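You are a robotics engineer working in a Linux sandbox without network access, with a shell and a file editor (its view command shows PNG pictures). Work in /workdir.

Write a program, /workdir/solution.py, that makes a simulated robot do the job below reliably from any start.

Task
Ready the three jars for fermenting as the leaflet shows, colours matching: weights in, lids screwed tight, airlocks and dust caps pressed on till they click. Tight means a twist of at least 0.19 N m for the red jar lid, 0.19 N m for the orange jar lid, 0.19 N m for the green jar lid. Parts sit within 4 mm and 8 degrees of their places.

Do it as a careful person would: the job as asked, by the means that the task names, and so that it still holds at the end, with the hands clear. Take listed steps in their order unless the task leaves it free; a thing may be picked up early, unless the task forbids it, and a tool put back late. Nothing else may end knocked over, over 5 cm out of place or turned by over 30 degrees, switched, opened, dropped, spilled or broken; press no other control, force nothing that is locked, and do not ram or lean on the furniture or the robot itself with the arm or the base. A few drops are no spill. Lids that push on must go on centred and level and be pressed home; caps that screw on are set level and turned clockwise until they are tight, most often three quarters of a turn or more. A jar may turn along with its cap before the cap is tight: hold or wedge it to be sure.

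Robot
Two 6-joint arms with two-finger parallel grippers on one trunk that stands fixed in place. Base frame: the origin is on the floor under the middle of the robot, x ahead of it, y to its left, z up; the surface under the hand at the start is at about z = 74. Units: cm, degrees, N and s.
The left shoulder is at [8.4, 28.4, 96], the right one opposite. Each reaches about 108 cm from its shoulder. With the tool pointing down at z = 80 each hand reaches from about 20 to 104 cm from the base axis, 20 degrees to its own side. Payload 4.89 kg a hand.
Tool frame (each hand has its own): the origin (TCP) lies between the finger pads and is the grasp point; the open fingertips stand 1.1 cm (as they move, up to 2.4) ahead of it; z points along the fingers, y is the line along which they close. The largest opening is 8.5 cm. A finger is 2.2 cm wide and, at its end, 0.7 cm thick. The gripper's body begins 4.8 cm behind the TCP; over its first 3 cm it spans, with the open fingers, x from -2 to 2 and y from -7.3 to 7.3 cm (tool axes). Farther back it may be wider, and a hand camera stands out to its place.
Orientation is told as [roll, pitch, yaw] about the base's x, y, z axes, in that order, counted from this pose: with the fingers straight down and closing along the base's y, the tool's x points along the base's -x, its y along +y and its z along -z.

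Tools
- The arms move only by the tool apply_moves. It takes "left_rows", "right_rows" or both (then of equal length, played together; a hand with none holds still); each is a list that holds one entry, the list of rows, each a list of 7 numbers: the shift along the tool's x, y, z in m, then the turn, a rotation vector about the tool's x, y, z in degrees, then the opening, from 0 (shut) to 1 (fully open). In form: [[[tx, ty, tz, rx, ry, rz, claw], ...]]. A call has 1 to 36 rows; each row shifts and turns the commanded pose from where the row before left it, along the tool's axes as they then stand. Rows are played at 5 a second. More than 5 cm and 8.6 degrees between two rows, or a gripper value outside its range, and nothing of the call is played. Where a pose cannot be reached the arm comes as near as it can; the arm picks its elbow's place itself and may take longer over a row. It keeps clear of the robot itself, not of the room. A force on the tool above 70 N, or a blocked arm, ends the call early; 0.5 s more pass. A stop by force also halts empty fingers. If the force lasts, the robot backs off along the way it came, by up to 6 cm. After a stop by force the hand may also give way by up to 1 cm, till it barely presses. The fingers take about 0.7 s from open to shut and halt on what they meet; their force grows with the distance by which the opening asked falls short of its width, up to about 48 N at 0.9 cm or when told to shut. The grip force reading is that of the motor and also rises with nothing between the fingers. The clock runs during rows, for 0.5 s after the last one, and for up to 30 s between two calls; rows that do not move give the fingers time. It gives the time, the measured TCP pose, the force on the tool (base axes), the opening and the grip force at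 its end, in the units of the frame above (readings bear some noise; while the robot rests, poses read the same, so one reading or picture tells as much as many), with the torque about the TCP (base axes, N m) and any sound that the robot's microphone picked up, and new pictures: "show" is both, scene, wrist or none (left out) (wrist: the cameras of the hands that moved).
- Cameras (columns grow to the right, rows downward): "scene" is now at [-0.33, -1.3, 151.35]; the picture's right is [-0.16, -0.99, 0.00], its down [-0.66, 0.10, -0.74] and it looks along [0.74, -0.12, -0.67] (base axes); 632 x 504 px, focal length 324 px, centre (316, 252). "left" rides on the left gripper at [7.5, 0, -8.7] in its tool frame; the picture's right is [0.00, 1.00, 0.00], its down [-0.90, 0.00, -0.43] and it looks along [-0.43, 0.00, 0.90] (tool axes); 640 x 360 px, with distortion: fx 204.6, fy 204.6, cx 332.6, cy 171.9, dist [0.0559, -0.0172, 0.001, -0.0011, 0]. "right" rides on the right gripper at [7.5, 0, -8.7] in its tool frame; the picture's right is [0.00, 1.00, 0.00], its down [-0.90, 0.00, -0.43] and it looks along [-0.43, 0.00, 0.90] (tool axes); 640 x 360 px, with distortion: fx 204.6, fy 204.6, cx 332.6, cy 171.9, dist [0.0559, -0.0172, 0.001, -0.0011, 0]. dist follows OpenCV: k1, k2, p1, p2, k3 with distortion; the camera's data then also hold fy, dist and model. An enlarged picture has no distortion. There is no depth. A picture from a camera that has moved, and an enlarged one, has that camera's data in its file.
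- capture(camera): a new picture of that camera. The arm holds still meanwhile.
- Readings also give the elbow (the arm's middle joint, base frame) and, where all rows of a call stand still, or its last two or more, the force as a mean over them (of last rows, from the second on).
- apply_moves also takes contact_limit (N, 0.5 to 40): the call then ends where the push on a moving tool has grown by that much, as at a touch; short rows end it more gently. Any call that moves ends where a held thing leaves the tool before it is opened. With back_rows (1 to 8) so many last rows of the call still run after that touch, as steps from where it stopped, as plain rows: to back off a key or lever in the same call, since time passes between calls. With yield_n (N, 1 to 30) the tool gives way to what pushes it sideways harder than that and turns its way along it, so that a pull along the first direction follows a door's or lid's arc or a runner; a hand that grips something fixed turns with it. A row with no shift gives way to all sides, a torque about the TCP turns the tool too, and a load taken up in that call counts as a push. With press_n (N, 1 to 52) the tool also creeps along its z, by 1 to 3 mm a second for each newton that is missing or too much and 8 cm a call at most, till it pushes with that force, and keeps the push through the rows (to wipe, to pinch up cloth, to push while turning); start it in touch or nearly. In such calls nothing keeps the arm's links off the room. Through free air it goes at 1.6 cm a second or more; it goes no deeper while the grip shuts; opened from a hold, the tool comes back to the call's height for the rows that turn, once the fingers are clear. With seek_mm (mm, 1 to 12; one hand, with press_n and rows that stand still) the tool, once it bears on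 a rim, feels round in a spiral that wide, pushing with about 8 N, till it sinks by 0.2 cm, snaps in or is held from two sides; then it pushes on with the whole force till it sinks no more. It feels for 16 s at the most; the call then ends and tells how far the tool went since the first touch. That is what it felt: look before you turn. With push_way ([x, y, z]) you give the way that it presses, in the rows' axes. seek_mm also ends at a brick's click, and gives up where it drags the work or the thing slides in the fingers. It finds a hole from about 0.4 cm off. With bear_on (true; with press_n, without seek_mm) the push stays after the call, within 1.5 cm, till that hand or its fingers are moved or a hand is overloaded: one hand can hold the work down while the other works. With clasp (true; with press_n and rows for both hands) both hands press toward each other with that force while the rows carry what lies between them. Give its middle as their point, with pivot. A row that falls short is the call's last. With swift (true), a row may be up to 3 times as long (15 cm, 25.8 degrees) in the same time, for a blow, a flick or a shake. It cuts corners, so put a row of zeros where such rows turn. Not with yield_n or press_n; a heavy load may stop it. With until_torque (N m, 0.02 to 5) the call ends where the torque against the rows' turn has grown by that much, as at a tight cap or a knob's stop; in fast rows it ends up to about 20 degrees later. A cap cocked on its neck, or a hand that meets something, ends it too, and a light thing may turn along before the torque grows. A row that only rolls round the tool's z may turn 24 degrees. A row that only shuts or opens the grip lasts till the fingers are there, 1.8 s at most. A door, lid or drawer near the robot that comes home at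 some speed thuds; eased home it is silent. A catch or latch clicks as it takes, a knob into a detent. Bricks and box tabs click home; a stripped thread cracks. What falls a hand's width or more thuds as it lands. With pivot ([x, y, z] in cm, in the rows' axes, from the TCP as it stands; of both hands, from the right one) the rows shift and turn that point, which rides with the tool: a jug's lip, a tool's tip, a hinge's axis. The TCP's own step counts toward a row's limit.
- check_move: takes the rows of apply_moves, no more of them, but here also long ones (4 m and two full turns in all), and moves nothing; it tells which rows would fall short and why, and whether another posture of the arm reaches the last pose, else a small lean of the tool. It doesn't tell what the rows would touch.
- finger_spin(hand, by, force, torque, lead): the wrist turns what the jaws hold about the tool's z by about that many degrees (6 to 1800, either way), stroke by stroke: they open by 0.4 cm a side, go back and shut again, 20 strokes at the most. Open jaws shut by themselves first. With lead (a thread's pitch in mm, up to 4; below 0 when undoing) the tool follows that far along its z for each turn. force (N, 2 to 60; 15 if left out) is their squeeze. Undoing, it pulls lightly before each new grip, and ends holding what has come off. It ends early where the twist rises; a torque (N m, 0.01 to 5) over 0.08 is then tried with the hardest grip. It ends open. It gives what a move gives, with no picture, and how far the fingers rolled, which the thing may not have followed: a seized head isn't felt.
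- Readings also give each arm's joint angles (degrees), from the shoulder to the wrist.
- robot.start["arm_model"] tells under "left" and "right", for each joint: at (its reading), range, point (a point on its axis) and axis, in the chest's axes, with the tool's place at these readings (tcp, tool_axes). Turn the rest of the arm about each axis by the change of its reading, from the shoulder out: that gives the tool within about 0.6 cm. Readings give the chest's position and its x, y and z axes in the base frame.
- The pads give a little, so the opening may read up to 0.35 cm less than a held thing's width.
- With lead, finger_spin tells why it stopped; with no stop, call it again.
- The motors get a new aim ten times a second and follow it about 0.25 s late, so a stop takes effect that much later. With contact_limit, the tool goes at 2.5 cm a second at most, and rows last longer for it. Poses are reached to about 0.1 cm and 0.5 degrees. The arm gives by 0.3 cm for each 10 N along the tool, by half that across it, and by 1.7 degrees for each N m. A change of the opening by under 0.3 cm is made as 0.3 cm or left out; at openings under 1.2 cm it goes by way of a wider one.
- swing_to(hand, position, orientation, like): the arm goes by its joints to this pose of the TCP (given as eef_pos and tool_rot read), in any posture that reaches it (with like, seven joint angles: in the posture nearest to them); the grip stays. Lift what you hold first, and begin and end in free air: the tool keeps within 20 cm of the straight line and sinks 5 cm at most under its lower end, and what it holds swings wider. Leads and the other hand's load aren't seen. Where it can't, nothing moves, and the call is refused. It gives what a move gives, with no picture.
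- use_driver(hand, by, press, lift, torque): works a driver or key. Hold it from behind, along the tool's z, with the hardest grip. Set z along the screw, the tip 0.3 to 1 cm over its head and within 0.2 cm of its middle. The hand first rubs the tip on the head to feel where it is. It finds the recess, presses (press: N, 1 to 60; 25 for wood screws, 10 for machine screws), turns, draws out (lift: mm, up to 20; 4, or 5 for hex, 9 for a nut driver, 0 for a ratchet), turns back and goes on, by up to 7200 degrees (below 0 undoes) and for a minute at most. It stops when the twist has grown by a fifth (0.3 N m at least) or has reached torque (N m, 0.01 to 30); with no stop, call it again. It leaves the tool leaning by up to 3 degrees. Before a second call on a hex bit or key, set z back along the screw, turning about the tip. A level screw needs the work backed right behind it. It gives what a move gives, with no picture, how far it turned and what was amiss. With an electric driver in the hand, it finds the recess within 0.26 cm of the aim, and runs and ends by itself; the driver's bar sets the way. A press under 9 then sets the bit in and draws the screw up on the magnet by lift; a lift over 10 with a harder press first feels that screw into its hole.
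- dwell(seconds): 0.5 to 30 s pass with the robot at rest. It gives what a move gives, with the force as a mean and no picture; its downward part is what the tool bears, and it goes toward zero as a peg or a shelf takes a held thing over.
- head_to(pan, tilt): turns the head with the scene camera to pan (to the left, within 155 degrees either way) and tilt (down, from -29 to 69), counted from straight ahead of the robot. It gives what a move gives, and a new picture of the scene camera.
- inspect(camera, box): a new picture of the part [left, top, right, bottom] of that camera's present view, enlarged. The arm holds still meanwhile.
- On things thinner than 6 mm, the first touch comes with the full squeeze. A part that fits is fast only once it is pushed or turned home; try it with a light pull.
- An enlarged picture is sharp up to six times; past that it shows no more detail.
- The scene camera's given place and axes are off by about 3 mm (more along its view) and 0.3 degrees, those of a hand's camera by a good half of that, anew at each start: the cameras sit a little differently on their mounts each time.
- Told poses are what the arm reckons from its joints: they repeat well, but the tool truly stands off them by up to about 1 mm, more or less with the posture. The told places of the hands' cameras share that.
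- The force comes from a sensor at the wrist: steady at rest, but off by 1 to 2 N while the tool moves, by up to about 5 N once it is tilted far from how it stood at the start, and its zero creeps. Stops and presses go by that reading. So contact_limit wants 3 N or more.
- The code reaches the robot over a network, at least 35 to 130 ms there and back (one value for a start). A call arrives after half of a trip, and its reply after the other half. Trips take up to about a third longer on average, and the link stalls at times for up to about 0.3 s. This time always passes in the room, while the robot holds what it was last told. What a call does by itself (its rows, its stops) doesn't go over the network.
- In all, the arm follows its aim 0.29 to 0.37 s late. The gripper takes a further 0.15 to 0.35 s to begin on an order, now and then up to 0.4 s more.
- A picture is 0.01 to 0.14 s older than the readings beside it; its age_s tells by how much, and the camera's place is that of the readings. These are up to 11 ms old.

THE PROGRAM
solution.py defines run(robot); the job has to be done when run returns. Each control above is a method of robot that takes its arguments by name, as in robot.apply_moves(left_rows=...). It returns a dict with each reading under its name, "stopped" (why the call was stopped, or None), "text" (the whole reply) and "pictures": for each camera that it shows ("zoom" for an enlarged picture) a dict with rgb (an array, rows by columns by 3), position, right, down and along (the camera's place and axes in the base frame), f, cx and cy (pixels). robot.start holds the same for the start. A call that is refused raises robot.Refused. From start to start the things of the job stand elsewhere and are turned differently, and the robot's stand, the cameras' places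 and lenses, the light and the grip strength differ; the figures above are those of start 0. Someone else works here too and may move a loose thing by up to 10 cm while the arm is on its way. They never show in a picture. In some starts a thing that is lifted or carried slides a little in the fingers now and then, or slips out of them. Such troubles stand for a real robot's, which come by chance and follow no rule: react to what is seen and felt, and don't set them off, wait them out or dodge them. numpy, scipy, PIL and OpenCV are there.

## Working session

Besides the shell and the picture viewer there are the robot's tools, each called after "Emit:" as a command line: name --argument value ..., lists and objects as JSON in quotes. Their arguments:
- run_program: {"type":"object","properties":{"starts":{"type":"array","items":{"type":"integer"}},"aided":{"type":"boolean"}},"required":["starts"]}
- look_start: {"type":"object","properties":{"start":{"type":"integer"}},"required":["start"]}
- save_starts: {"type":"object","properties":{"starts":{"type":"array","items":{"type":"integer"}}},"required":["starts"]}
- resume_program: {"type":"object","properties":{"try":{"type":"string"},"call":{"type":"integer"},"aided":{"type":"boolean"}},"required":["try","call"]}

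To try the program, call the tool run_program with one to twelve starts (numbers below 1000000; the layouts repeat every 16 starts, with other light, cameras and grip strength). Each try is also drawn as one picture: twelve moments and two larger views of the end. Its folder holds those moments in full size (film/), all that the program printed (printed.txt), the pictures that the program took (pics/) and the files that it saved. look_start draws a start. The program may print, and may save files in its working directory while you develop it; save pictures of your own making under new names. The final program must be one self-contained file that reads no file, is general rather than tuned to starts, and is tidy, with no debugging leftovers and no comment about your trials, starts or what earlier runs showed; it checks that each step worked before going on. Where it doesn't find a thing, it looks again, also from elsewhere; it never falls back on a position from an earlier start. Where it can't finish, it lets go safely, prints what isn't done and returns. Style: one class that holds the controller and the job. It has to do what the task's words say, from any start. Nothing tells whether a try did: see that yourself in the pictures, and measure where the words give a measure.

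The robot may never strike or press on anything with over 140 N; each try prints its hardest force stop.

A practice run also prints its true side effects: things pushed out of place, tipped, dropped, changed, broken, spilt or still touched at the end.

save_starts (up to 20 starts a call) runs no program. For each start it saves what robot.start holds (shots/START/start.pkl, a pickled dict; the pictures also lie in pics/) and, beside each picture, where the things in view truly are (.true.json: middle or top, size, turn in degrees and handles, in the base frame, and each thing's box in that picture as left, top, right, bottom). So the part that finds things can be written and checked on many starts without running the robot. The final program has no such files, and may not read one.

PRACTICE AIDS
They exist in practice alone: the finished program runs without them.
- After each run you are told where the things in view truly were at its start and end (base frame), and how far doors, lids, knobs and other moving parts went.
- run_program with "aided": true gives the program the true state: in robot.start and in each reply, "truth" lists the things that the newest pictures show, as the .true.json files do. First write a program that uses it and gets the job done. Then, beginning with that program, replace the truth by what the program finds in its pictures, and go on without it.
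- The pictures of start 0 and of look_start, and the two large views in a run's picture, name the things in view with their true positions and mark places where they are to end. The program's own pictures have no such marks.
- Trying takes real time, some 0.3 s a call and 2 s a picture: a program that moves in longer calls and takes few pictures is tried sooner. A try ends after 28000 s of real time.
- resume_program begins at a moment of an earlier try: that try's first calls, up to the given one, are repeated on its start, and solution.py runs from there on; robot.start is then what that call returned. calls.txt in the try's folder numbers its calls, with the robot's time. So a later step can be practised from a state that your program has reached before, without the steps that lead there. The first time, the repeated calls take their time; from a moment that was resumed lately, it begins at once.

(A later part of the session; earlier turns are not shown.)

```bash
cd /workdir && cat src/a_base.py
```

```text
"""Readies three jars for fermenting: jars into the holder, weights, lids, airlocks, dust caps.

Units are cm, degrees and newtons, in the base frame. A tool pose is [x, y, z, yaw, tilt]: the
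fingers always close along a level line, and a positive tilt puts the hand camera underneath.
"""
import re
from contextlib import suppress
from functools import cache
from itertools import product
from types import SimpleNamespace as Record

import cv2
import numpy as np
from scipy.ndimage import gaussian_filter1d, maximum_filter1d
from scipy.sparse.csgraph import dijkstra
from scipy.spatial.transform import Rotation

TABLE = 74.0
X, Y, UP = np.eye(3)
DOWNWARD = np.diag([-1.0, 1.0, -1.0])
SIDES = {"left": -1, "right": 1}
COLOURS = ("red", "orange", "green")
STAGES = ("jar", "weight", "lid", "airlock", "cap")
ARM_BASE = np.array([6.0, 42.0, 96.02])
UPPER_ARM, FOREARM, WRIST_ASIDE, WRIST_LINK, TOOL_LENGTH = 42.5, 39.2, 13.4, 10.0, 24.21
CAMERA_PLACE, CAMERA_SIGHT = np.array([7.5, 0, -8.7]), np.array([-0.43, 0, 0.9])
PAD_EDGES = [((1.1, 4.533, -2.3), (1.1, 4.533, 0.3)), ((1.1, 5.06, -2.3), (1.1, 5.06, -0.1)),
             ((1.1, 4.533, -2.509), (1.1, 5.06, -2.509)), ((1.1, 4.533, 0.979), (1.1, 5.06, 0.979)),
             ((-1.1, 4.355, -2.3), (-1.1, 4.355, 0.2))]
PARKED = {"left": np.array([48.0, 54, 108, 0, 0]), "right": np.array([48.0, -58, 108, 0, 0])}
YAWS = np.arange(-180.0, 180, 15)
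TILTS = np.array([-45.0, -30, -15, 0, 15, 30, 45])

# The parts are round. layers: (low, high, radius there, radius there, paint), from the foot up;
# rims: (height, radius) of the sharp edges; width: between the fingers; pinch: height of the
# grasp on the part; depth: how far the fingertips reach past it; seat: height of the mounted
# part's foot over the table; entry: how far it goes down into or onto the part below; tilts: the
# least, best and greatest tilt of the tool for mounting it.
SHAPES = {
    "jar": Record(
        layers=[(0.3, 8.5, 2.75, 2.75, "glass"), (9.1, 10.5, 2.48, 2.48, "glass"),
                (0.4, 7.6, 2.3, 2.3, "colour")],
        rims=[(10.5, 2.48), (10.5, 2.22), (7.6, 2.3)],
        radius=2.75, height=10.5, width=5.5, pinch=7.5, depth=1.1, seat=0.8, entry=2.0,
        tilts=(-50, 0, 50)),
    "weight": Record(
        layers=[(0.0, 0.7, 2.05, 2.05, "colour"), (0.7, 2.2, 0.7, 0.7, "colour")],
        rims=[(0.0, 2.05), (0.65, 2.03), (2.2, 0.6)],
        radius=2.05, height=2.2, width=1.4, pinch=1.9, depth=0.5, seat=8.4, entry=2.9,
        tilts=(-4, 0, 4)),
    "lid": Record(
        layers=[(0.0, 1.6, 2.87, 2.87, "colour"), (1.6, 1.9, 0.92, 0.92, "black")],
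        rims=[(0.0, 2.87), (1.6, 2.87), (1.6, 0.92), (1.9, 0.92)],
        radius=2.9, height=1.9, width=5.76, pinch=1.0, depth=0.65, seat=10.05, entry=1.25,
        tilts=(-3, 0, 3)),
    "airlock": Record(
        layers=[(3.0, 6.9, 1.58, 1.58, "glass"), (3.0, 5.55, 0.78, 0.78, "pale"),
                (0.0, 0.85, 0.4, 0.4, "colour"), (0.85, 1.8, 0.87, 0.87, "colour"),
                (1.8, 2.6, 0.87, 1.58, "colour"), (2.6, 3.0, 1.58, 1.58, "colour")],
        rims=[(0.0, 0.3), (0.85, 0.87), (2.6, 1.58), (3.0, 1.58), (6.9, 1.58)],
        radius=1.58, height=6.9, width=3.18, pinch=4.6, depth=1.1, seat=11.0, entry=0.95,
        tilts=(25, 45, 95)),
    "cap": Record(
        layers=[(0.0, 1.4, 1.95, 1.95, "colour")],
        rims=[(0.0, 1.95), (1.37, 1.92)],
        radius=1.95, height=1.4, width=3.9, pinch=0.9, depth=0.6, seat=16.9, entry=1.0,
        tilts=(-35, 0, 35)),
}
HOLDER = np.array([26.0, 8.4, 2.8])
RACK = np.array([19.0, 5.0, 1.55])
POCKETS = {"red": -8.5, "orange": 0.0, "green": 8.5}
POCKET_RADIUS, WEB = 2.88, 3.1

# Hues as (log red/green, log blue/green), once the picture is balanced on the table top.
TABLE_RGB = np.array([72.0, 95.0, 128.0])
HUES = [("table", -0.28, 0.30), ("glass", -0.13, 0.13), ("white", -0.02, 0.0),
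        ("wood", 0.26, -0.38), ("red", 1.15, 0.03), ("red", 0.75, 0.25),
        ("orange", 0.52, -0.72), ("orange", 0.62, -0.5), ("green", -0.8, -0.56),
        ("green", -0.4, -0.62), ("pale red", 0.28, 0.09), ("pale orange", 0.2, -0.13),
        ("pale green", -0.35, -0.1)]
TINTS = [name for name, _, _ in HUES] + ["black", "known"]


def turn(axis, degrees):
    """Rotation matrix, or a stack of them, about an axis."""
    return Rotation.from_rotvec(np.multiply.outer(degrees, axis), degrees=True).as_matrix()


def wrap(degrees):
    return (degrees + 180) % 360 - 180


def length(vectors):
    return np.sqrt(np.square(vectors).sum(-1))


def heading(vector):
    return np.degrees(np.arctan2(vector[1], vector[0]))


def copy_of(thing, **changes):
    return Record(**{**vars(thing), **changes})


def circle(height, radius, count=48):
    """Points and tangents of a circle round the z axis."""
    angles = np.linspace(0, 2 * np.pi, count, endpoint=False)
    spokes = np.stack([np.cos(angles), np.sin(angles), 0 * angles], -1)
    return radius * spokes + height * UP, np.cross(UP, spokes)


def line(start, end, count):
    """Points and tangents of a straight edge, without its very ends."""
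    points = np.linspace(start, end, count + 2)[1:-1]
    return points, np.tile((end - start) / length(end - start), (count, 1))


def corners(thing):
    """The corners of a box-shaped thing, the lower four first."""
    ring = [(-0.5, -0.5), (0.5, -0.5), (0.5, 0.5), (-0.5, 0.5)]
    unit = np.array([(x, y, z) for z in (0, 1) for x, y in ring])
    return thing.pos + (unit * thing.size) @ thing.rot.T


def middle(thing):
    height = SHAPES[thing.kind].height if thing.kind in SHAPES else thing.size[2]
    return thing.pos + thing.rot[:, 2] * height / 2


def extents(thing):
    """Half the size of the box along the base's axes that encloses a thing."""
    if thing.kind not in SHAPES:
        return np.abs(thing.rot) @ thing.size / 2
    shape, axis = SHAPES[thing.kind], np.minimum(np.abs(thing.rot[:, 2]), 1)
    return axis * shape.height / 2 + np.sqrt(1 - axis ** 2) * shape.radius


def distance(thing, points):
    """Signed distance from points to the cylinder or box that encloses a thing."""
    local = (points - middle(thing)) @ thing.rot
    if thing.kind in SHAPES:
        shape = SHAPES[thing.kind]
        over = [np.hypot(local[..., 0], local[..., 1]) - shape.radius,
                np.abs(local[..., 2]) - shape.height / 2]
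    else:
        over = [np.abs(local[..., i]) - thing.size[i] / 2 for i in range(3)]
    outside = np.sqrt(sum(np.maximum(part, 0) ** 2 for part in over))
    return outside + np.minimum(np.maximum.reduce(over), 0)


def opaque_at(thing, points):
    """Which points lie inside the thing's opaque matter."""
    if thing.kind not in SHAPES:
        return distance(thing, points) < -0.02
    local = (points - thing.pos) @ thing.rot
    radius, height = np.hypot(local[..., 0], local[..., 1]), local[..., 2]
    return np.any([radius < np.interp(height, (low, high), (below, above), 0, 0) - 0.04
                   for low, high, below, above, paint in SHAPES[thing.kind].layers
                   if paint != "glass"], 0)


def outline(thing, eye):
    """Points and tangents of a thing's edges and of its contour as seen from the eye."""
    if thing.kind in SHAPES:
        shape = SHAPES[thing.kind]
        seen_from = (eye - thing.pos) @ thing.rot
        edges = [circle(height, radius, int(20 * radius) + 8) for height, radius in shape.rims]
        for low, high, below, above, _ in shape.layers:
            level = below + (above - below) * (seen_from[2] - low) / (high - low)
            if abs(level) < length(seen_from[:2]):
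                half = np.degrees(np.arccos(level / length(seen_from[:2])))
                for spoke in turn(UP, heading(seen_from) + np.array([-half, half])) @ X:
                    edges.append(line(below * spoke + low * UP, above * spoke + high * UP,
                                      min(2 + int(3 * (high - low)), 14)))
    else:
        box = corners(copy_of(thing, pos=0, rot=np.eye(3)))
        edges = [line(box[level + i], box[level + (i + 1) % 4], int(thing.size[i % 2] * (1 + level / 4)))
                 for level in (0, 4) for i in range(4)]
        if thing.kind == "holder":
            points, tangents = circle(thing.size[2], POCKET_RADIUS)
            edges += [(points + offset * X, tangents) for offset in POCKETS.values()]
    points, tangents = (np.concatenate(column) for column in zip(*edges))
    return thing.pos + points @ thing.rot.T, tangents @ thing.rot.T


def project(view, points):
    """Pixel places of points in an undistorted picture."""
    local = (points - view.eye) @ view.axes
    return view.centre + view.focal * local[..., :2] / np.maximum(local[..., 2:], 0.5)


def lift(view, pixels, height):
    """Where the rays through pixels meet a level plane."""
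    flat = (np.asarray(pixels, float) - view.centre) / view.focal
    rays = flat @ view.axes[:, :2].T + view.axes[:, 2]
    return view.eye + rays * (height - view.eye[2]) / np.minimum(rays[..., 2:], -0.02)


def fill(image, pixels, value):
    """Paints the convex hull of the pixels."""
    hull = cv2.convexHull(np.round(16 * np.clip(pixels, -9999, 9999)).astype(np.int32))
    cv2.fillConvexPoly(image, hull, value, shift=4)


def hulls(thing):
    """(paint, points) for each convex piece of a thing, in drawing order."""
    if thing.kind not in SHAPES:
        return [("colour", corners(thing))]
    return [(paint, thing.pos + np.concatenate([circle(low, below, 24)[0],
                                                circle(high, above, 24)[0]]) @ thing.rot.T)
            for low, high, below, above, paint in SHAPES[thing.kind].layers]


def surface(*things):
    """Points that span the things."""
    return np.concatenate([points for thing in things for _, points in hulls(thing)])


def resting(thing, place, yaw, lean):
    """The part as it rests on the table with its middle over a place."""
    shape = SHAPES[thing.kind]
    rot = turn(UP, yaw) @ turn(Y, lean)
    rested = copy_of(thing, pos=np.append(place[:2], 0) - rot[:, 2] * shape.height / 2, rot=rot)
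    lowest = 0 if lean == 0 else min(points[:, 2].min() for _, points in hulls(rested)) - rested.pos[2]
    rested.pos[2] = TABLE - lowest
    return rested


def tip_reach(width):
    """How far the fingertips stand ahead of the TCP at an opening."""
    return np.sqrt(5.75 ** 2 - (width / 2 - 0.57) ** 2) - 3.3


def frames(poses):
    """The tool's axes at a pose, or at each of many."""
    return turn(UP, poses[..., 3]) @ turn(Y, -poses[..., 4]) @ DOWNWARD


def moved(poses, shift):
    """Poses shifted without turning."""
    shift = np.asarray(shift, float)
    return poses + np.concatenate([shift, 0 * shift[..., :2]], -1)


def arm(hand, poses):
    """For each pose: the reach to spare (below 0 if the arm can't take the pose), the yaw counted
    within the last joint's range, and balls (x, y, z, radius) that enclose wrist and forearm."""
    side, rot = SIDES[hand], frames(poses)
    base = ARM_BASE * (1, -side, 1)
    wrist = poses[:, :3] - TOOL_LENGTH * rot[..., 2] - base
    span = np.maximum(length(wrist[:, :2]), WRIST_ASIDE)
    swing = heading(wrist.T) - side * np.degrees(np.arcsin(WRIST_ASIDE / span))
    ahead, across = turn(UP, swing) @ X, turn(UP, swing) @ Y
    link = np.cross(rot[..., 2], across)
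    bend = length(link)
    link /= bend[:, None] + 1e-9
    end = wrist - WRIST_LINK * link - side * WRIST_ASIDE * across
    spare = UPPER_ARM + FOREARM - length(end)
    cosine = (length(end) ** 2 + UPPER_ARM ** 2 - FOREARM ** 2) / (2 * UPPER_ARM * length(end))
    rise = np.arctan2(end[:, 2], (end * ahead).sum(1)) + np.arccos(np.clip(cosine, -1, 1))
    elbow = UPPER_ARM * (np.cos(rise)[:, None] * ahead + np.sin(rise)[:, None] * UP)
    rolled_out = (rot[..., 0] * link).sum(1) > np.cos(np.radians(7))
    spare[rolled_out | (bend < 0.4) | (span < 36)] = -1
    joint = wrist - WRIST_LINK * link
    centres = [wrist, joint, (joint + end) / 2, *(end + (elbow - end) * t for t in (0, 0.2, 0.4, 0.6))]
    balls = np.insert(np.stack(centres, 1) + base, 3, 6.0, axis=2)
    return spare - 0.4, swing + wrap(poses[:, 3] - swing), balls


def gripper_balls(width):
    """Balls (x, y, z, radius) that enclose the gripper and its camera, in the tool's axes."""
    half, tip = width / 2, tip_reach(width)
    side = [(x, half + 0.33, tip - 0.33, 0.33) for x in (-0.4, 0.4)]
    side += [(x, half + 0.33, tip - back, 0.33) for x in (-0.8, 0.8) for back in (0.75, 1.5, 2.3, 3.2)]
    side += [(x, half + 0.85, tip - back, 0.48) for x in (-0.35, 0.35) for back in (1.1, 2, 2.9, 3.7)]
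    links = [*np.linspace((half + 2.2, tip - 5.1), (6.1, -6.6 - 0.28 * width), 4),
             *np.linspace((half + 1.1, tip - 4.4), (1.5, -7), 3)]
    side += [(x, y, z, 1.0) for x in (-1, 1) for y, z in links]
    side += [(0, 1.5, -6.8, 2), (0, 4.2, -9.3, 2.2), (7.7, 0.7, -9.5, 1.5), (8.4, 0.7, -10.7, 1.5)]
    body = [(0, 0, z, 4.1) for z in (-11, -14, -17, -20)] + [(-3.8, 0, -10, 2.5), (5.8, 0, -12, 1.6)]
    return np.array(side + [(x, -y, z, radius) for x, y, z, radius in side] + body)


def load_balls(load):
    """Points all over a held part, as balls without size, in the tool's axes."""
    points = [circle(height, np.interp(height, (low, high), (below, above)), 12)[0]
              for low, high, below, above, _ in SHAPES[load.kind].layers
              for height in np.linspace(low, high, 2 + int((high - low) / 2))]
    return np.insert(load.pos + np.concatenate(points) @ load.rot.T, 3, 0, axis=1)


def clearance(hand, poses, width, load, obstacles, low=0.0):
    """For each pose, how far arm, gripper and load keep from the obstacles (up to 3 cm).

    It is below 0 also for a pose out of reach, or where anything is less than low over the table.
    """
    spare, _, links = arm(hand, poses)
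    gaps = np.where(spare < 0, -1.0, 3.0)
    valid = np.flatnonzero(spare >= 0)
    if not len(valid):
        return gaps
    balls = gripper_balls(width)
    if load is not None:
        balls = np.concatenate([balls, load_balls(load)])
    centres = poses[valid, None, :3] + balls[:, :3] @ np.swapaxes(frames(poses[valid]), 1, 2)
    centres = np.concatenate([centres, links[valid, :, :3]], 1)
    radii = np.concatenate([balls[:, 3], links[0, :, 3]])
    x, y, bottoms = centres[..., 0].copy(), centres[..., 1].copy(), centres[..., 2] - radii
    gaps[valid] = np.minimum(3, bottoms[:, radii > 0.5].min(1) - TABLE)
    gaps[valid[bottoms.min(1) < TABLE + np.broadcast_to(low, len(poses))[valid] - 0.05]] = -1
    for thing in obstacles:
        centre, extent = middle(thing), extents(thing) + 3
        rows, columns = np.nonzero((bottoms < centre[2] + extent[2])
                                   & (np.abs(x - centre[0]) < extent[0] + radii)
                                   & (np.abs(y - centre[1]) < extent[1] + radii))
        if len(rows):
            np.minimum.at(gaps, valid[rows], distance(thing, centres[rows, columns]) - radii[columns])
    return gaps


def in_tool(thing, pos, rot):
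    """A thing's pose in the axes of a tool."""
    return copy_of(thing, pos=(thing.pos - pos) @ rot, rot=rot.T @ thing.rot)


def in_base(load, pos, rot):
    """A held thing's pose in the base frame."""
    return copy_of(load, pos=pos + rot @ load.pos, rot=rot @ load.rot)


def attitude(load):
    """The tilt of the tool at which a held part stands upright."""
    return np.degrees(np.arctan2(-load.rot[0, 2], -load.rot[2, 2]))


def lean_of(thing):
    """0 for a part that stands, 90 for one that lies on its side."""
    return 90 * round(np.degrees(np.arccos(np.clip(thing.rot[2, 2], -1, 1))) / 90)


def gains(colour):
    """How much each tint of a pixel speaks for each paint of a thing of this colour."""
    pale = "pale orange" if colour == "wood" else "pale " + colour
    kin = "orange" if colour == "wood" else pale
    votes = {
        "around": (0, {colour: -1.2}),
        "glass": (0, {"glass": 0.5, "white": 0.5, pale: 0.5, colour: -0.5}),
        "pale": (0, {"table": -1, "glass": 0.3, "white": 0.5, pale: 1, colour: -0.5}),
        "black": (0.5, {"known": 0, "black": 1, colour: -1}),
        "colour": (-0.5, {"table": -1, "white": 0, "black": 0, "known": 0, kin: 0.5, pale: 0.5,
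                          colour: 1}),
    }
    return {paint: np.float32([table.get(tint, other) for tint in TINTS])
            for paint, (other, table) in votes.items()}


def match_paints(view, tints, thing, roam):
    """Slides a thing's painted silhouette over the tints by up to roam pixels.

    Gives the best gain, the gain of a perfect match (both in cm2) and the thing moved there.
    """
    pieces = [(paint, project(view, points)) for paint, points in hulls(thing)]
    scale = view.focal / max((middle(thing) - view.eye) @ view.axes[:, 2], 3)
    cell = 0.15 if thing.kind in SHAPES else 0.3
    step, border, spare = scale * cell, round(0.6 / cell), int(roam / (scale * cell)) + 2
    pixels = np.concatenate([piece for _, piece in pieces])
    origin = pixels.min(0) - step * border
    size = np.minimum(np.ptp(pixels, axis=0) / step, 300).astype(int) + 2 * border + 1
    votes = gains(thing.colour)
    stencil = np.zeros(size[::-1], np.uint8)
    for paint, piece in pieces:
        fill(stencil, (piece - origin) / step, list(votes).index(paint) + 1)
    disc = cv2.getStructuringElement(cv2.MORPH_ELLIPSE, (2 * border + 1,) * 2)
    stencil[(cv2.dilate(stencil, disc) > 0) & (stencil == 0)] = 1
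    window = cv2.warpAffine(tints, np.column_stack([step * np.eye(2), origin - step * spare]),
                            (size + 2 * spare).tolist(), borderValue=TINTS.index("known"),
                            flags=cv2.INTER_NEAREST | cv2.WARP_INVERSE_MAP)
    total = sum(cv2.matchTemplate(vote[window], np.float32(stencil == number), cv2.TM_CCORR)
                for number, vote in enumerate(votes.values(), 1) if (stencil == number).any())
    _, gain, _, best = cv2.minMaxLoc(total)
    centre = middle(thing)
    found = lift(view, project(view, centre) + step * (np.array(best) - spare), centre[2])
    return gain * cell ** 2, (stencil > 2).sum() * cell ** 2, copy_of(thing, pos=thing.pos + found - centre)


def match_edges(view, points, tangents, motions, done):
    """Finds the blend of small motions that lays a model's edges on those of the picture.

    Each motion has the size that is to be expected of it, and done tells how much of it has been
    made before. Gives the blend and the share of the points that then lie on an edge.
    """
    pixels = project(view, points)
    along = project(view, points + 0.01 * tangents) - pixels
    normals = along[:, ::-1] * (1, -1) / (length(along)[:, None] + 1e-9)
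    slopes = 100 * np.stack([((project(view, points + 0.01 * motion) - pixels) * normals).sum(-1)
                             for motion in motions], -1)
    sharp = max(0.8, 0.03 * view.focal / np.mean((points - view.eye) @ view.axes[:, 2]))
    reach = int(np.clip(3 * length(slopes).max(), 10, 120))
    offsets = np.arange(-2 * reach, 2 * reach + 1) / 2
    probes = np.float32(pixels[:, None] + offsets[:, None] * normals[:, None])
    profile = cv2.remap(view.shades, probes, None, cv2.INTER_CUBIC, borderMode=cv2.BORDER_REPLICATE)
    contrast = length(np.gradient(gaussian_filter1d(profile, 1.5, axis=1), 0.5, axis=1))
    edges = (contrast == maximum_filter1d(contrast, 7, axis=1)) * contrast ** 2 / (contrast ** 2 + 9)
    blend = np.zeros(len(motions))
    if not done.any():
        trials = np.random.default_rng(0).normal(size=(6000, len(motions)))
        trials *= np.linspace(0, 1.6, len(trials))[:, None]
        columns = np.clip(np.rint(2 * (trials @ slopes.T + reach)).astype(int), 0, 4 * reach)
        nearness = gaussian_filter1d(edges, 3 * sharp, axis=1) * 7.5 * sharp
        merit = nearness[np.arange(len(points)), columns].mean(1) - 0.01 * length(trials) ** 2
        blend = trials[merit.argmax()]
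    for spread in sharp * np.array([2, 2, 1.5, 1.5, 1, 1, 1, 1]):
        pull = edges * np.exp(-0.5 * ((offsets - (slopes @ blend)[:, None]) / spread) ** 2)
        share = pull / (pull.sum(1, keepdims=True) + 0.2) * 40 / (len(points) * sharp ** 2)
        blend = np.linalg.solve(slopes.T * share.sum(1) @ slopes + np.eye(len(motions)),
                                slopes.T @ (share @ offsets) - done)
    close = np.abs(offsets - (slopes @ blend)[:, None]) < 1.5 * sharp
    return blend, (edges * close).max(1).mean()
```

```bash
cd /workdir && cat src/b_see.py
```

```text
class JarSetter:
    """Sees the table, plans for both arms, moves them and does the job."""

    def __init__(self, robot):
        self.robot = robot
        self.state = dict(robot.start)
        self.opening = {hand: min(self.state[hand + "_width"], 8.5) for hand in SIDES}
        self.camera_error = {camera: np.zeros(3) for camera in ("scene", *SIDES)}
        self.balance = {}
        self.scene = self.table = self.load = None
        self.leaflet = Record(pos=None)
        self.rack = Record(kind="rack", name="rack", colour="wood", size=RACK, pos=None)
        self.holder = Record(kind="holder", name="holder", colour="wood", size=HOLDER, pos=None)
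        sorts = [(kind, f"{colour} {kind}", colour)
                 for kind in ("jar", "lid", "cap", "airlock") for colour in COLOURS]
        sorts += [("weight", f"{rank} weight", "white") for rank in ("first", "second", "third")]
        self.parts = [Record(kind=kind, name=name, colour=colour, pos=None, stack=None, mishaps=0)
                      for kind, name, colour in sorts]
        self.stacks = {colour: [] for colour in COLOURS}
        self.kept_clear = []
        self.clicked = False

    # ---------------------------------------------------------------- pictures

    def view_of(self, picture, camera):
        """A picture with its camera's geometry."""
        view = Record(camera=camera, rgb=picture["rgb"], focal=picture["f"],
                      eye=np.array(picture["position"], float),
                      axes=np.transpose([picture[axis] for axis in ("right", "down", "along")]),
                      centre=np.array([picture["cx"], picture["cy"]]) - 0.5)
        view.eye += (self.frame(camera)[1] if camera in SIDES else np.eye(3)) @ self.camera_error[camera]
        return view

    def develop(self, view):
        """Adds each pixel's tint, and the shades in which edges are looked for."""
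        smooth = cv2.GaussianBlur(np.float32(view.rgb), (0, 0), 1.0) + 4
        red, green, blue = np.moveaxis(smooth, -1, 0)
        bare = (blue > 1.3 * red) & (blue > 1.1 * green) & (green > 45)
        if bare.mean() > 0.05:
            self.balance[view.camera] = np.float32(TABLE_RGB / np.median(smooth[bare], 0))
        smooth *= self.balance.get(view.camera, 1)
        warm, cold = np.log(red / green), np.log(blue / green)
        view.tints = np.uint8(np.argmin([np.hypot(warm - a, cold - b) for _, a, b in HUES], 0))
        view.tints[smooth.max(-1) < 27] = TINTS.index("black")
        view.shades = np.dstack([(red + green + blue) / 3, red - green, blue - green])
        return view

    @staticmethod
    def tinted(tints, *names):
        return np.isin(TINTS, names)[tints]

    def enlarge(self, camera, low, high):
        """An enlarged picture that covers the pixels from low to high."""
        size = np.array(self.robot.start["pictures"][camera]["rgb"].shape[1::-1])
        half = size / 2 * np.clip(((high - low) / size).max(), 1 / 6, 1)
        centre = np.clip((low + high) / 2, half, size - half)
        box = np.concatenate([centre - half, centre + half]).round().astype(int).tolist()
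        return self.view_of(self.robot.inspect(camera=camera, box=box)["pictures"]["zoom"], camera)

    def look(self, hand, points, margin=1.5):
        """An enlarged picture from a hand's camera that shows these points."""
        pos, rot = self.frame(hand)
        lens = self.robot.start["pictures"][hand]
        axes = np.transpose([Y, np.cross(CAMERA_SIGHT, Y), CAMERA_SIGHT])
        camera = Record(eye=pos + rot @ CAMERA_PLACE, axes=rot @ axes, focal=lens["f"],
                        centre=np.array([lens["cx"], lens["cy"]]))
        pixels = project(camera, points)
        border = margin * camera.focal / length(points - camera.eye).mean()
        return self.develop(self.enlarge(hand, pixels.min(0) - border, pixels.max(0) + border))

    def panorama(self):
        """One sharp picture of the table, pieced together from enlarged scene pictures."""
        spots = self.table_spots(0)
        pixels = project(self.scene, np.concatenate([spots, spots + 5 * UP]))
        low, high = pixels.min(0), pixels.max(0)
        size = (4 * (high - low)).astype(int)
        whole = copy_of(self.scene, focal=4 * self.scene.focal, centre=4 * (self.scene.centre - low),
                        rgb=np.zeros((size[1], size[0], 3), np.uint8))
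        cuts = np.linspace(low[0], high[0], 4)
        marks = corners(self.table)[4:]
        for left, right in zip(cuts, cuts[1:]):
            tile = self.enlarge("scene", np.array([left - 2, low[1]]), np.array([right + 2, high[1]]))
            warp = cv2.getPerspectiveTransform(np.float32(project(tile, marks)),
                                               np.float32(project(whole, marks)))
            cv2.warpPerspective(tile.rgb, warp, size.tolist(), whole.rgb, cv2.INTER_LINEAR,
                                cv2.BORDER_TRANSPARENT)
        return self.develop(whole)

    def calibrate(self, hand):
        """Finds how a hand's camera sits on its mount from where it shows the open finger pads."""
        edges = [line(np.multiply(start, (1, side, 1)), np.multiply(end, (1, side, 1)), 10)
                 for start, end in PAD_EDGES for side in (-1, 1)]
        pos, rot = self.frame(hand)
        points, tangents = (np.concatenate(column) @ rot.T for column in zip(*edges))
        view, motions, done = self.look(hand, pos + points), 0.2 * rot.T, np.zeros(3)
        for _ in range(3):
            blend, support = match_edges(view, pos + points + done @ motions, tangents, motions, done)
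            done += blend
        if support > 0.7:
            self.camera_error[hand] -= 0.2 * done

    # ---------------------------------------------------------------- finding things

    def things(self, *but):
        """Everything whose place on the table is known."""
        return [thing for thing in (self.leaflet, self.rack, self.holder, *self.parts)
                if thing.pos is not None and not any(thing is other for other in but)]

    @staticmethod
    def box_round(kind, points, low, high):
        """The smallest upright box round points, seen from above."""
        centre, size, yaw = cv2.minAreaRect(np.float32(points[:, :2]))
        return Record(kind=kind, name=kind, pos=np.array([*centre, low]), rot=turn(UP, yaw),
                      size=np.array([*size, high - low]))

    @staticmethod
    def blobs(mask):
        """The outlines of a mask's patches, the largest first."""
        found, _ = cv2.findContours(np.uint8(mask), cv2.RETR_EXTERNAL, cv2.CHAIN_APPROX_NONE)
        return [blob[:, 0] for blob in sorted(found, key=cv2.contourArea, reverse=True)]

    def on_table(self, points, margin):
        local = (points - self.table.pos) @ self.table.rot
        return (np.abs(local[..., :2]) < self.table.size[:2] / 2 - margin).all(-1)

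    def table_spots(self, margin):
        """A grid of places on the table that a hand may get at."""
        spots = np.array([(x, y, TABLE) for x in np.arange(35, 120, 2.5) for y in np.arange(-100, 100, 2.5)])
        return spots[self.on_table(spots, margin) & (self.stretch(spots) < 110)]

    @staticmethod
    def stretch(points):
        """How far points are from the nearer arm's base, seen from above."""
        return np.hypot(points[..., 0] - ARM_BASE[0], np.abs(points[..., 1]) - ARM_BASE[1])

    def find_table(self, view):
        """Finds the table top, and the leaflet that stands on it."""
        bare = cv2.morphologyEx(np.uint8(self.tinted(view.tints, "table")), cv2.MORPH_OPEN, np.ones((3, 3)))
        ahead = project(view, np.array([80, 0, TABLE])).tolist()
        top = max(self.blobs(bare), key=lambda blob: cv2.pointPolygonTest(cv2.convexHull(blob), ahead, True))
        self.table = self.box_round("table", lift(view, top, TABLE), TABLE - 3, TABLE)
        rows, columns = np.indices(bare.shape)
        inside = self.on_table(lift(view, np.dstack([columns, rows]), TABLE), 3)
        paper = cv2.medianBlur(np.uint8(self.tinted(view.tints, "white") & inside), 5)
        for blob in self.blobs(cv2.morphologyEx(paper, cv2.MORPH_CLOSE, np.ones((1, 9))))[:1]:
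            foot = lift(view, [(column, blob[blob[:, 0] == column, 1].max() + 1)
                               for column in np.unique(blob[:, 0])], TABLE)
            straight = max((foot[length(np.cross(foot - a, b - a)) < 0.7 * length(b - a)]
                            for a, b in product(foot[::5], foot[2::5])), key=len, default=foot)
            along = straight[-1] - straight[0]
            if length(along) > 15:
                along /= length(along)
                ends = np.array([straight[0] - 2 * along, straight[-1] + 2 * along])
                ground = np.concatenate([ends, ends + 16 * np.cross(UP, along)])
                self.leaflet = self.box_round("leaflet", ground, TABLE, TABLE + 28)

    def unexplained(self, view, *but):
        """A picture's tints, with whatever is already accounted for blanked."""
        known = np.ones_like(view.tints)
        spots = self.table_spots(-2)
        fill(known, project(view, spots[(spots - view.eye) @ view.axes[:, 2] > 3]), 0)
        for thing in self.things(*but):
            for paint, points in hulls(thing):
                if paint != "glass" and ((points - view.eye) @ view.axes[:, 2]).max() > 3:
                    fill(known, project(view, points), 2 if thing is self.rack else 1)
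        known[(known == 2) & self.tinted(view.tints, *COLOURS)] = 0
        return np.where(known, np.uint8(TINTS.index("known")), view.tints)

    def share_of(self, view, thing, *tints):
        """The share of a thing's coloured matter that shows in these tints."""
        mask = np.zeros_like(view.tints)
        for paint, points in hulls(thing):
            if paint == "colour":
                fill(mask, project(view, points), 1)
        return self.tinted(view.tints[mask > 0], *tints).sum() / max(mask.sum(), 1)

    @staticmethod
    def postures(thing, place):
        """The ways in which a thing may be found at a place."""
        if thing.kind not in SHAPES:
            return [copy_of(thing, pos=np.append(place[:2], TABLE), rot=turn(UP, yaw))
                    for yaw in range(0, 180, 3)]
        upright = resting(thing, place, 0, 0)
        if thing.kind != "airlock":
            return [upright]
        in_rack = copy_of(upright, pos=upright.pos + 0.7 * UP)
        return [in_rack] + [resting(thing, place, yaw, 90) for yaw in range(0, 360, 15)]

    def search(self, view, thing):
        """Looks for a thing all over a picture and notes where it is."""
        tints = self.unexplained(view, thing)
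        mask = cv2.erode(np.uint8(gains(thing.colour)["colour"][tints] > 0), np.ones((5, 5)))
        height = middle(self.postures(thing, UP)[-1])[2]
        matches = []
        for blob in self.blobs(mask)[:6]:
            place = lift(view, (blob.min(0) + blob.max(0)) / 2, height)
            span = np.ptp(blob, axis=0).max()
            if span * length(place - view.eye) > 0.8 * view.focal:
                tries = [match_paints(view, tints, posture, span / 2 + 6)
                         for posture in self.postures(thing, place)]
                tries.sort(key=lambda match: -match[0])
                matches += [match_paints(view, tints, found, 6) for _, _, found in tries[:3]]
        best = 0
        for gain, full, found in matches:
            if gain > max(0.35 * full, best):
                fitted, support = self.fit_resting(view, found, 0.3)
                if support > 0.55 and gain * support > best:
                    best = gain * support
                    self.place(thing, fitted)
        return best > 0

    def place(self, thing, pose):
        """Notes a thing's new pose; the holder keeps its sense and takes its jars along."""
        rot = pose.rot
        if thing is self.holder and hasattr(thing, "rot"):
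            rot = rot if rot[:, 0] @ thing.rot[:, 0] > 0 else turn(UP, 180) @ rot
            for colour, stack in self.stacks.items():
                pocket = pose.pos + POCKETS[colour] * rot[:, 0]
                for part in stack:
                    if length((part.pos - pocket)[:2]) > 0.3:
                        part.pos = np.append(pocket[:2], part.pos[2])
        thing.pos, thing.rot = pose.pos, rot

    def in_sight(self, view, thing, points):
        """Which of a thing's points the camera has a free view of."""
        pixels = project(view, points)
        free = ((pixels > 3) & (pixels < np.array(view.tints.shape[::-1]) - 4)).all(-1)
        rays = view.eye - points
        steps = np.minimum(np.geomspace(0.1, 20, 50) / length(rays)[:, None], 0.9)
        samples = points[:, None] + steps[..., None] * rays[:, None]
        held = [self.held()] if self.load else []
        for other in [thing] + [other for other in self.things() + held if other.name != thing.name]:
            if distance(other, samples[0]).min() < np.ptp(points, axis=0).max():
                free &= ~opaque_at(other, samples).any(1)
        if view.camera in SIDES:
            pos, rot = self.frame(view.camera)
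            width = self.width(view.camera)
            x, y, z = np.moveaxis((samples - pos) @ rot, -1, 0)
            back, out = tip_reach(width) - z, np.abs(y) - width / 2
            finger = (np.abs(x) < 1.3) & (back > -0.1) & (out > -0.1) & (out < np.maximum(1.5, back - 1))
            free &= ~finger.any(1)
        return free

    def fit(self, view, thing, shifts, turns=(), pivot=None):
        """Refines a thing's pose by its edges, within the expected shifts and turns.

        Gives the refined thing, and from 0 to about 1 how well the picture bears it out.
        """
        fitted, pivot = copy_of(thing), middle(thing) if pivot is None else pivot
        shifts, turns = np.array(shifts), np.reshape(turns, (-1, 3))
        done = np.zeros(len(shifts) + len(turns))
        for _ in range(3):
            points, tangents = outline(fitted, view.eye)
            seen = self.in_sight(view, fitted, points)
            if seen.sum() < 15:
                return copy_of(thing), 0
            motions = [*shifts, *(np.cross(np.radians(axis), points[seen] - pivot) for axis in turns)]
            blend, support = match_edges(view, points[seen], tangents[seen], motions, done)
            done += blend
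            shift, spin = blend[:len(shifts)] @ shifts, turn(blend[len(shifts):] @ turns, 1)
            fitted.pos, fitted.rot = pivot + shift + spin @ (fitted.pos - pivot), spin @ fitted.rot
            pivot = pivot + shift
        return fitted, support / (0.6 if thing.kind == "jar" else 1)

    def fit_resting(self, view, thing, spread):
        """Refines the pose of a thing that can only have slid and swung round on what bears it."""
        swing = 6 * spread if thing.kind not in SHAPES else 20 * spread if lean_of(thing) == 90 else 0
        return self.fit(view, thing, [spread * X, spread * Y], [swing * UP] if swing else [])

    def refind(self, view, thing):
        """Finds a thing again close to where it was; tells whether it is there."""
        roam = 1.5 * view.focal / length(middle(thing) - view.eye)
        gain, full, found = match_paints(view, view.tints, thing, roam)
        fitted, support = max((self.fit_resting(view, guess, 0.3) for guess in (thing, found)),
                              key=lambda result: result[1])
        there = gain > 0.2 * full and support > 0.55 and self.share_of(view, fitted, "table") < 0.15
        if there:
            self.place(thing, fitted)
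        return there

    def label_votes(self, view):
        """Above 0 if the holder's labels show that its ends are told apart rightly, else below."""
        holder, votes = self.holder, 0
        side = np.sign((view.eye - holder.pos) @ holder.rot[:, 1])
        for end in (-1, 1):
            face = [(end * POCKETS["green"] + x, side * (HOLDER[1] / 2 + 0.05), z)
                    for x in np.linspace(-2.7, 2.7, 25) for z in np.linspace(0.8, 2.0, 6)]
            points = holder.pos + face @ holder.rot.T
            rays = view.eye - points
            seen = self.in_sight(view, holder, points) & (side * rays @ holder.rot[:, 1] > 0.2 * length(rays))
            column, row = project(view, points[seen]).round().astype(int).T
            green, red, wood = (self.tinted(view.tints[row, column], *names).sum() / len(face) for names in (
                ("green", "pale green"), ("red", "pale red"), ("wood", "pale orange")))
            votes += side * 0.3 if wood > 0.7 else end * (green - red)
        return votes
```

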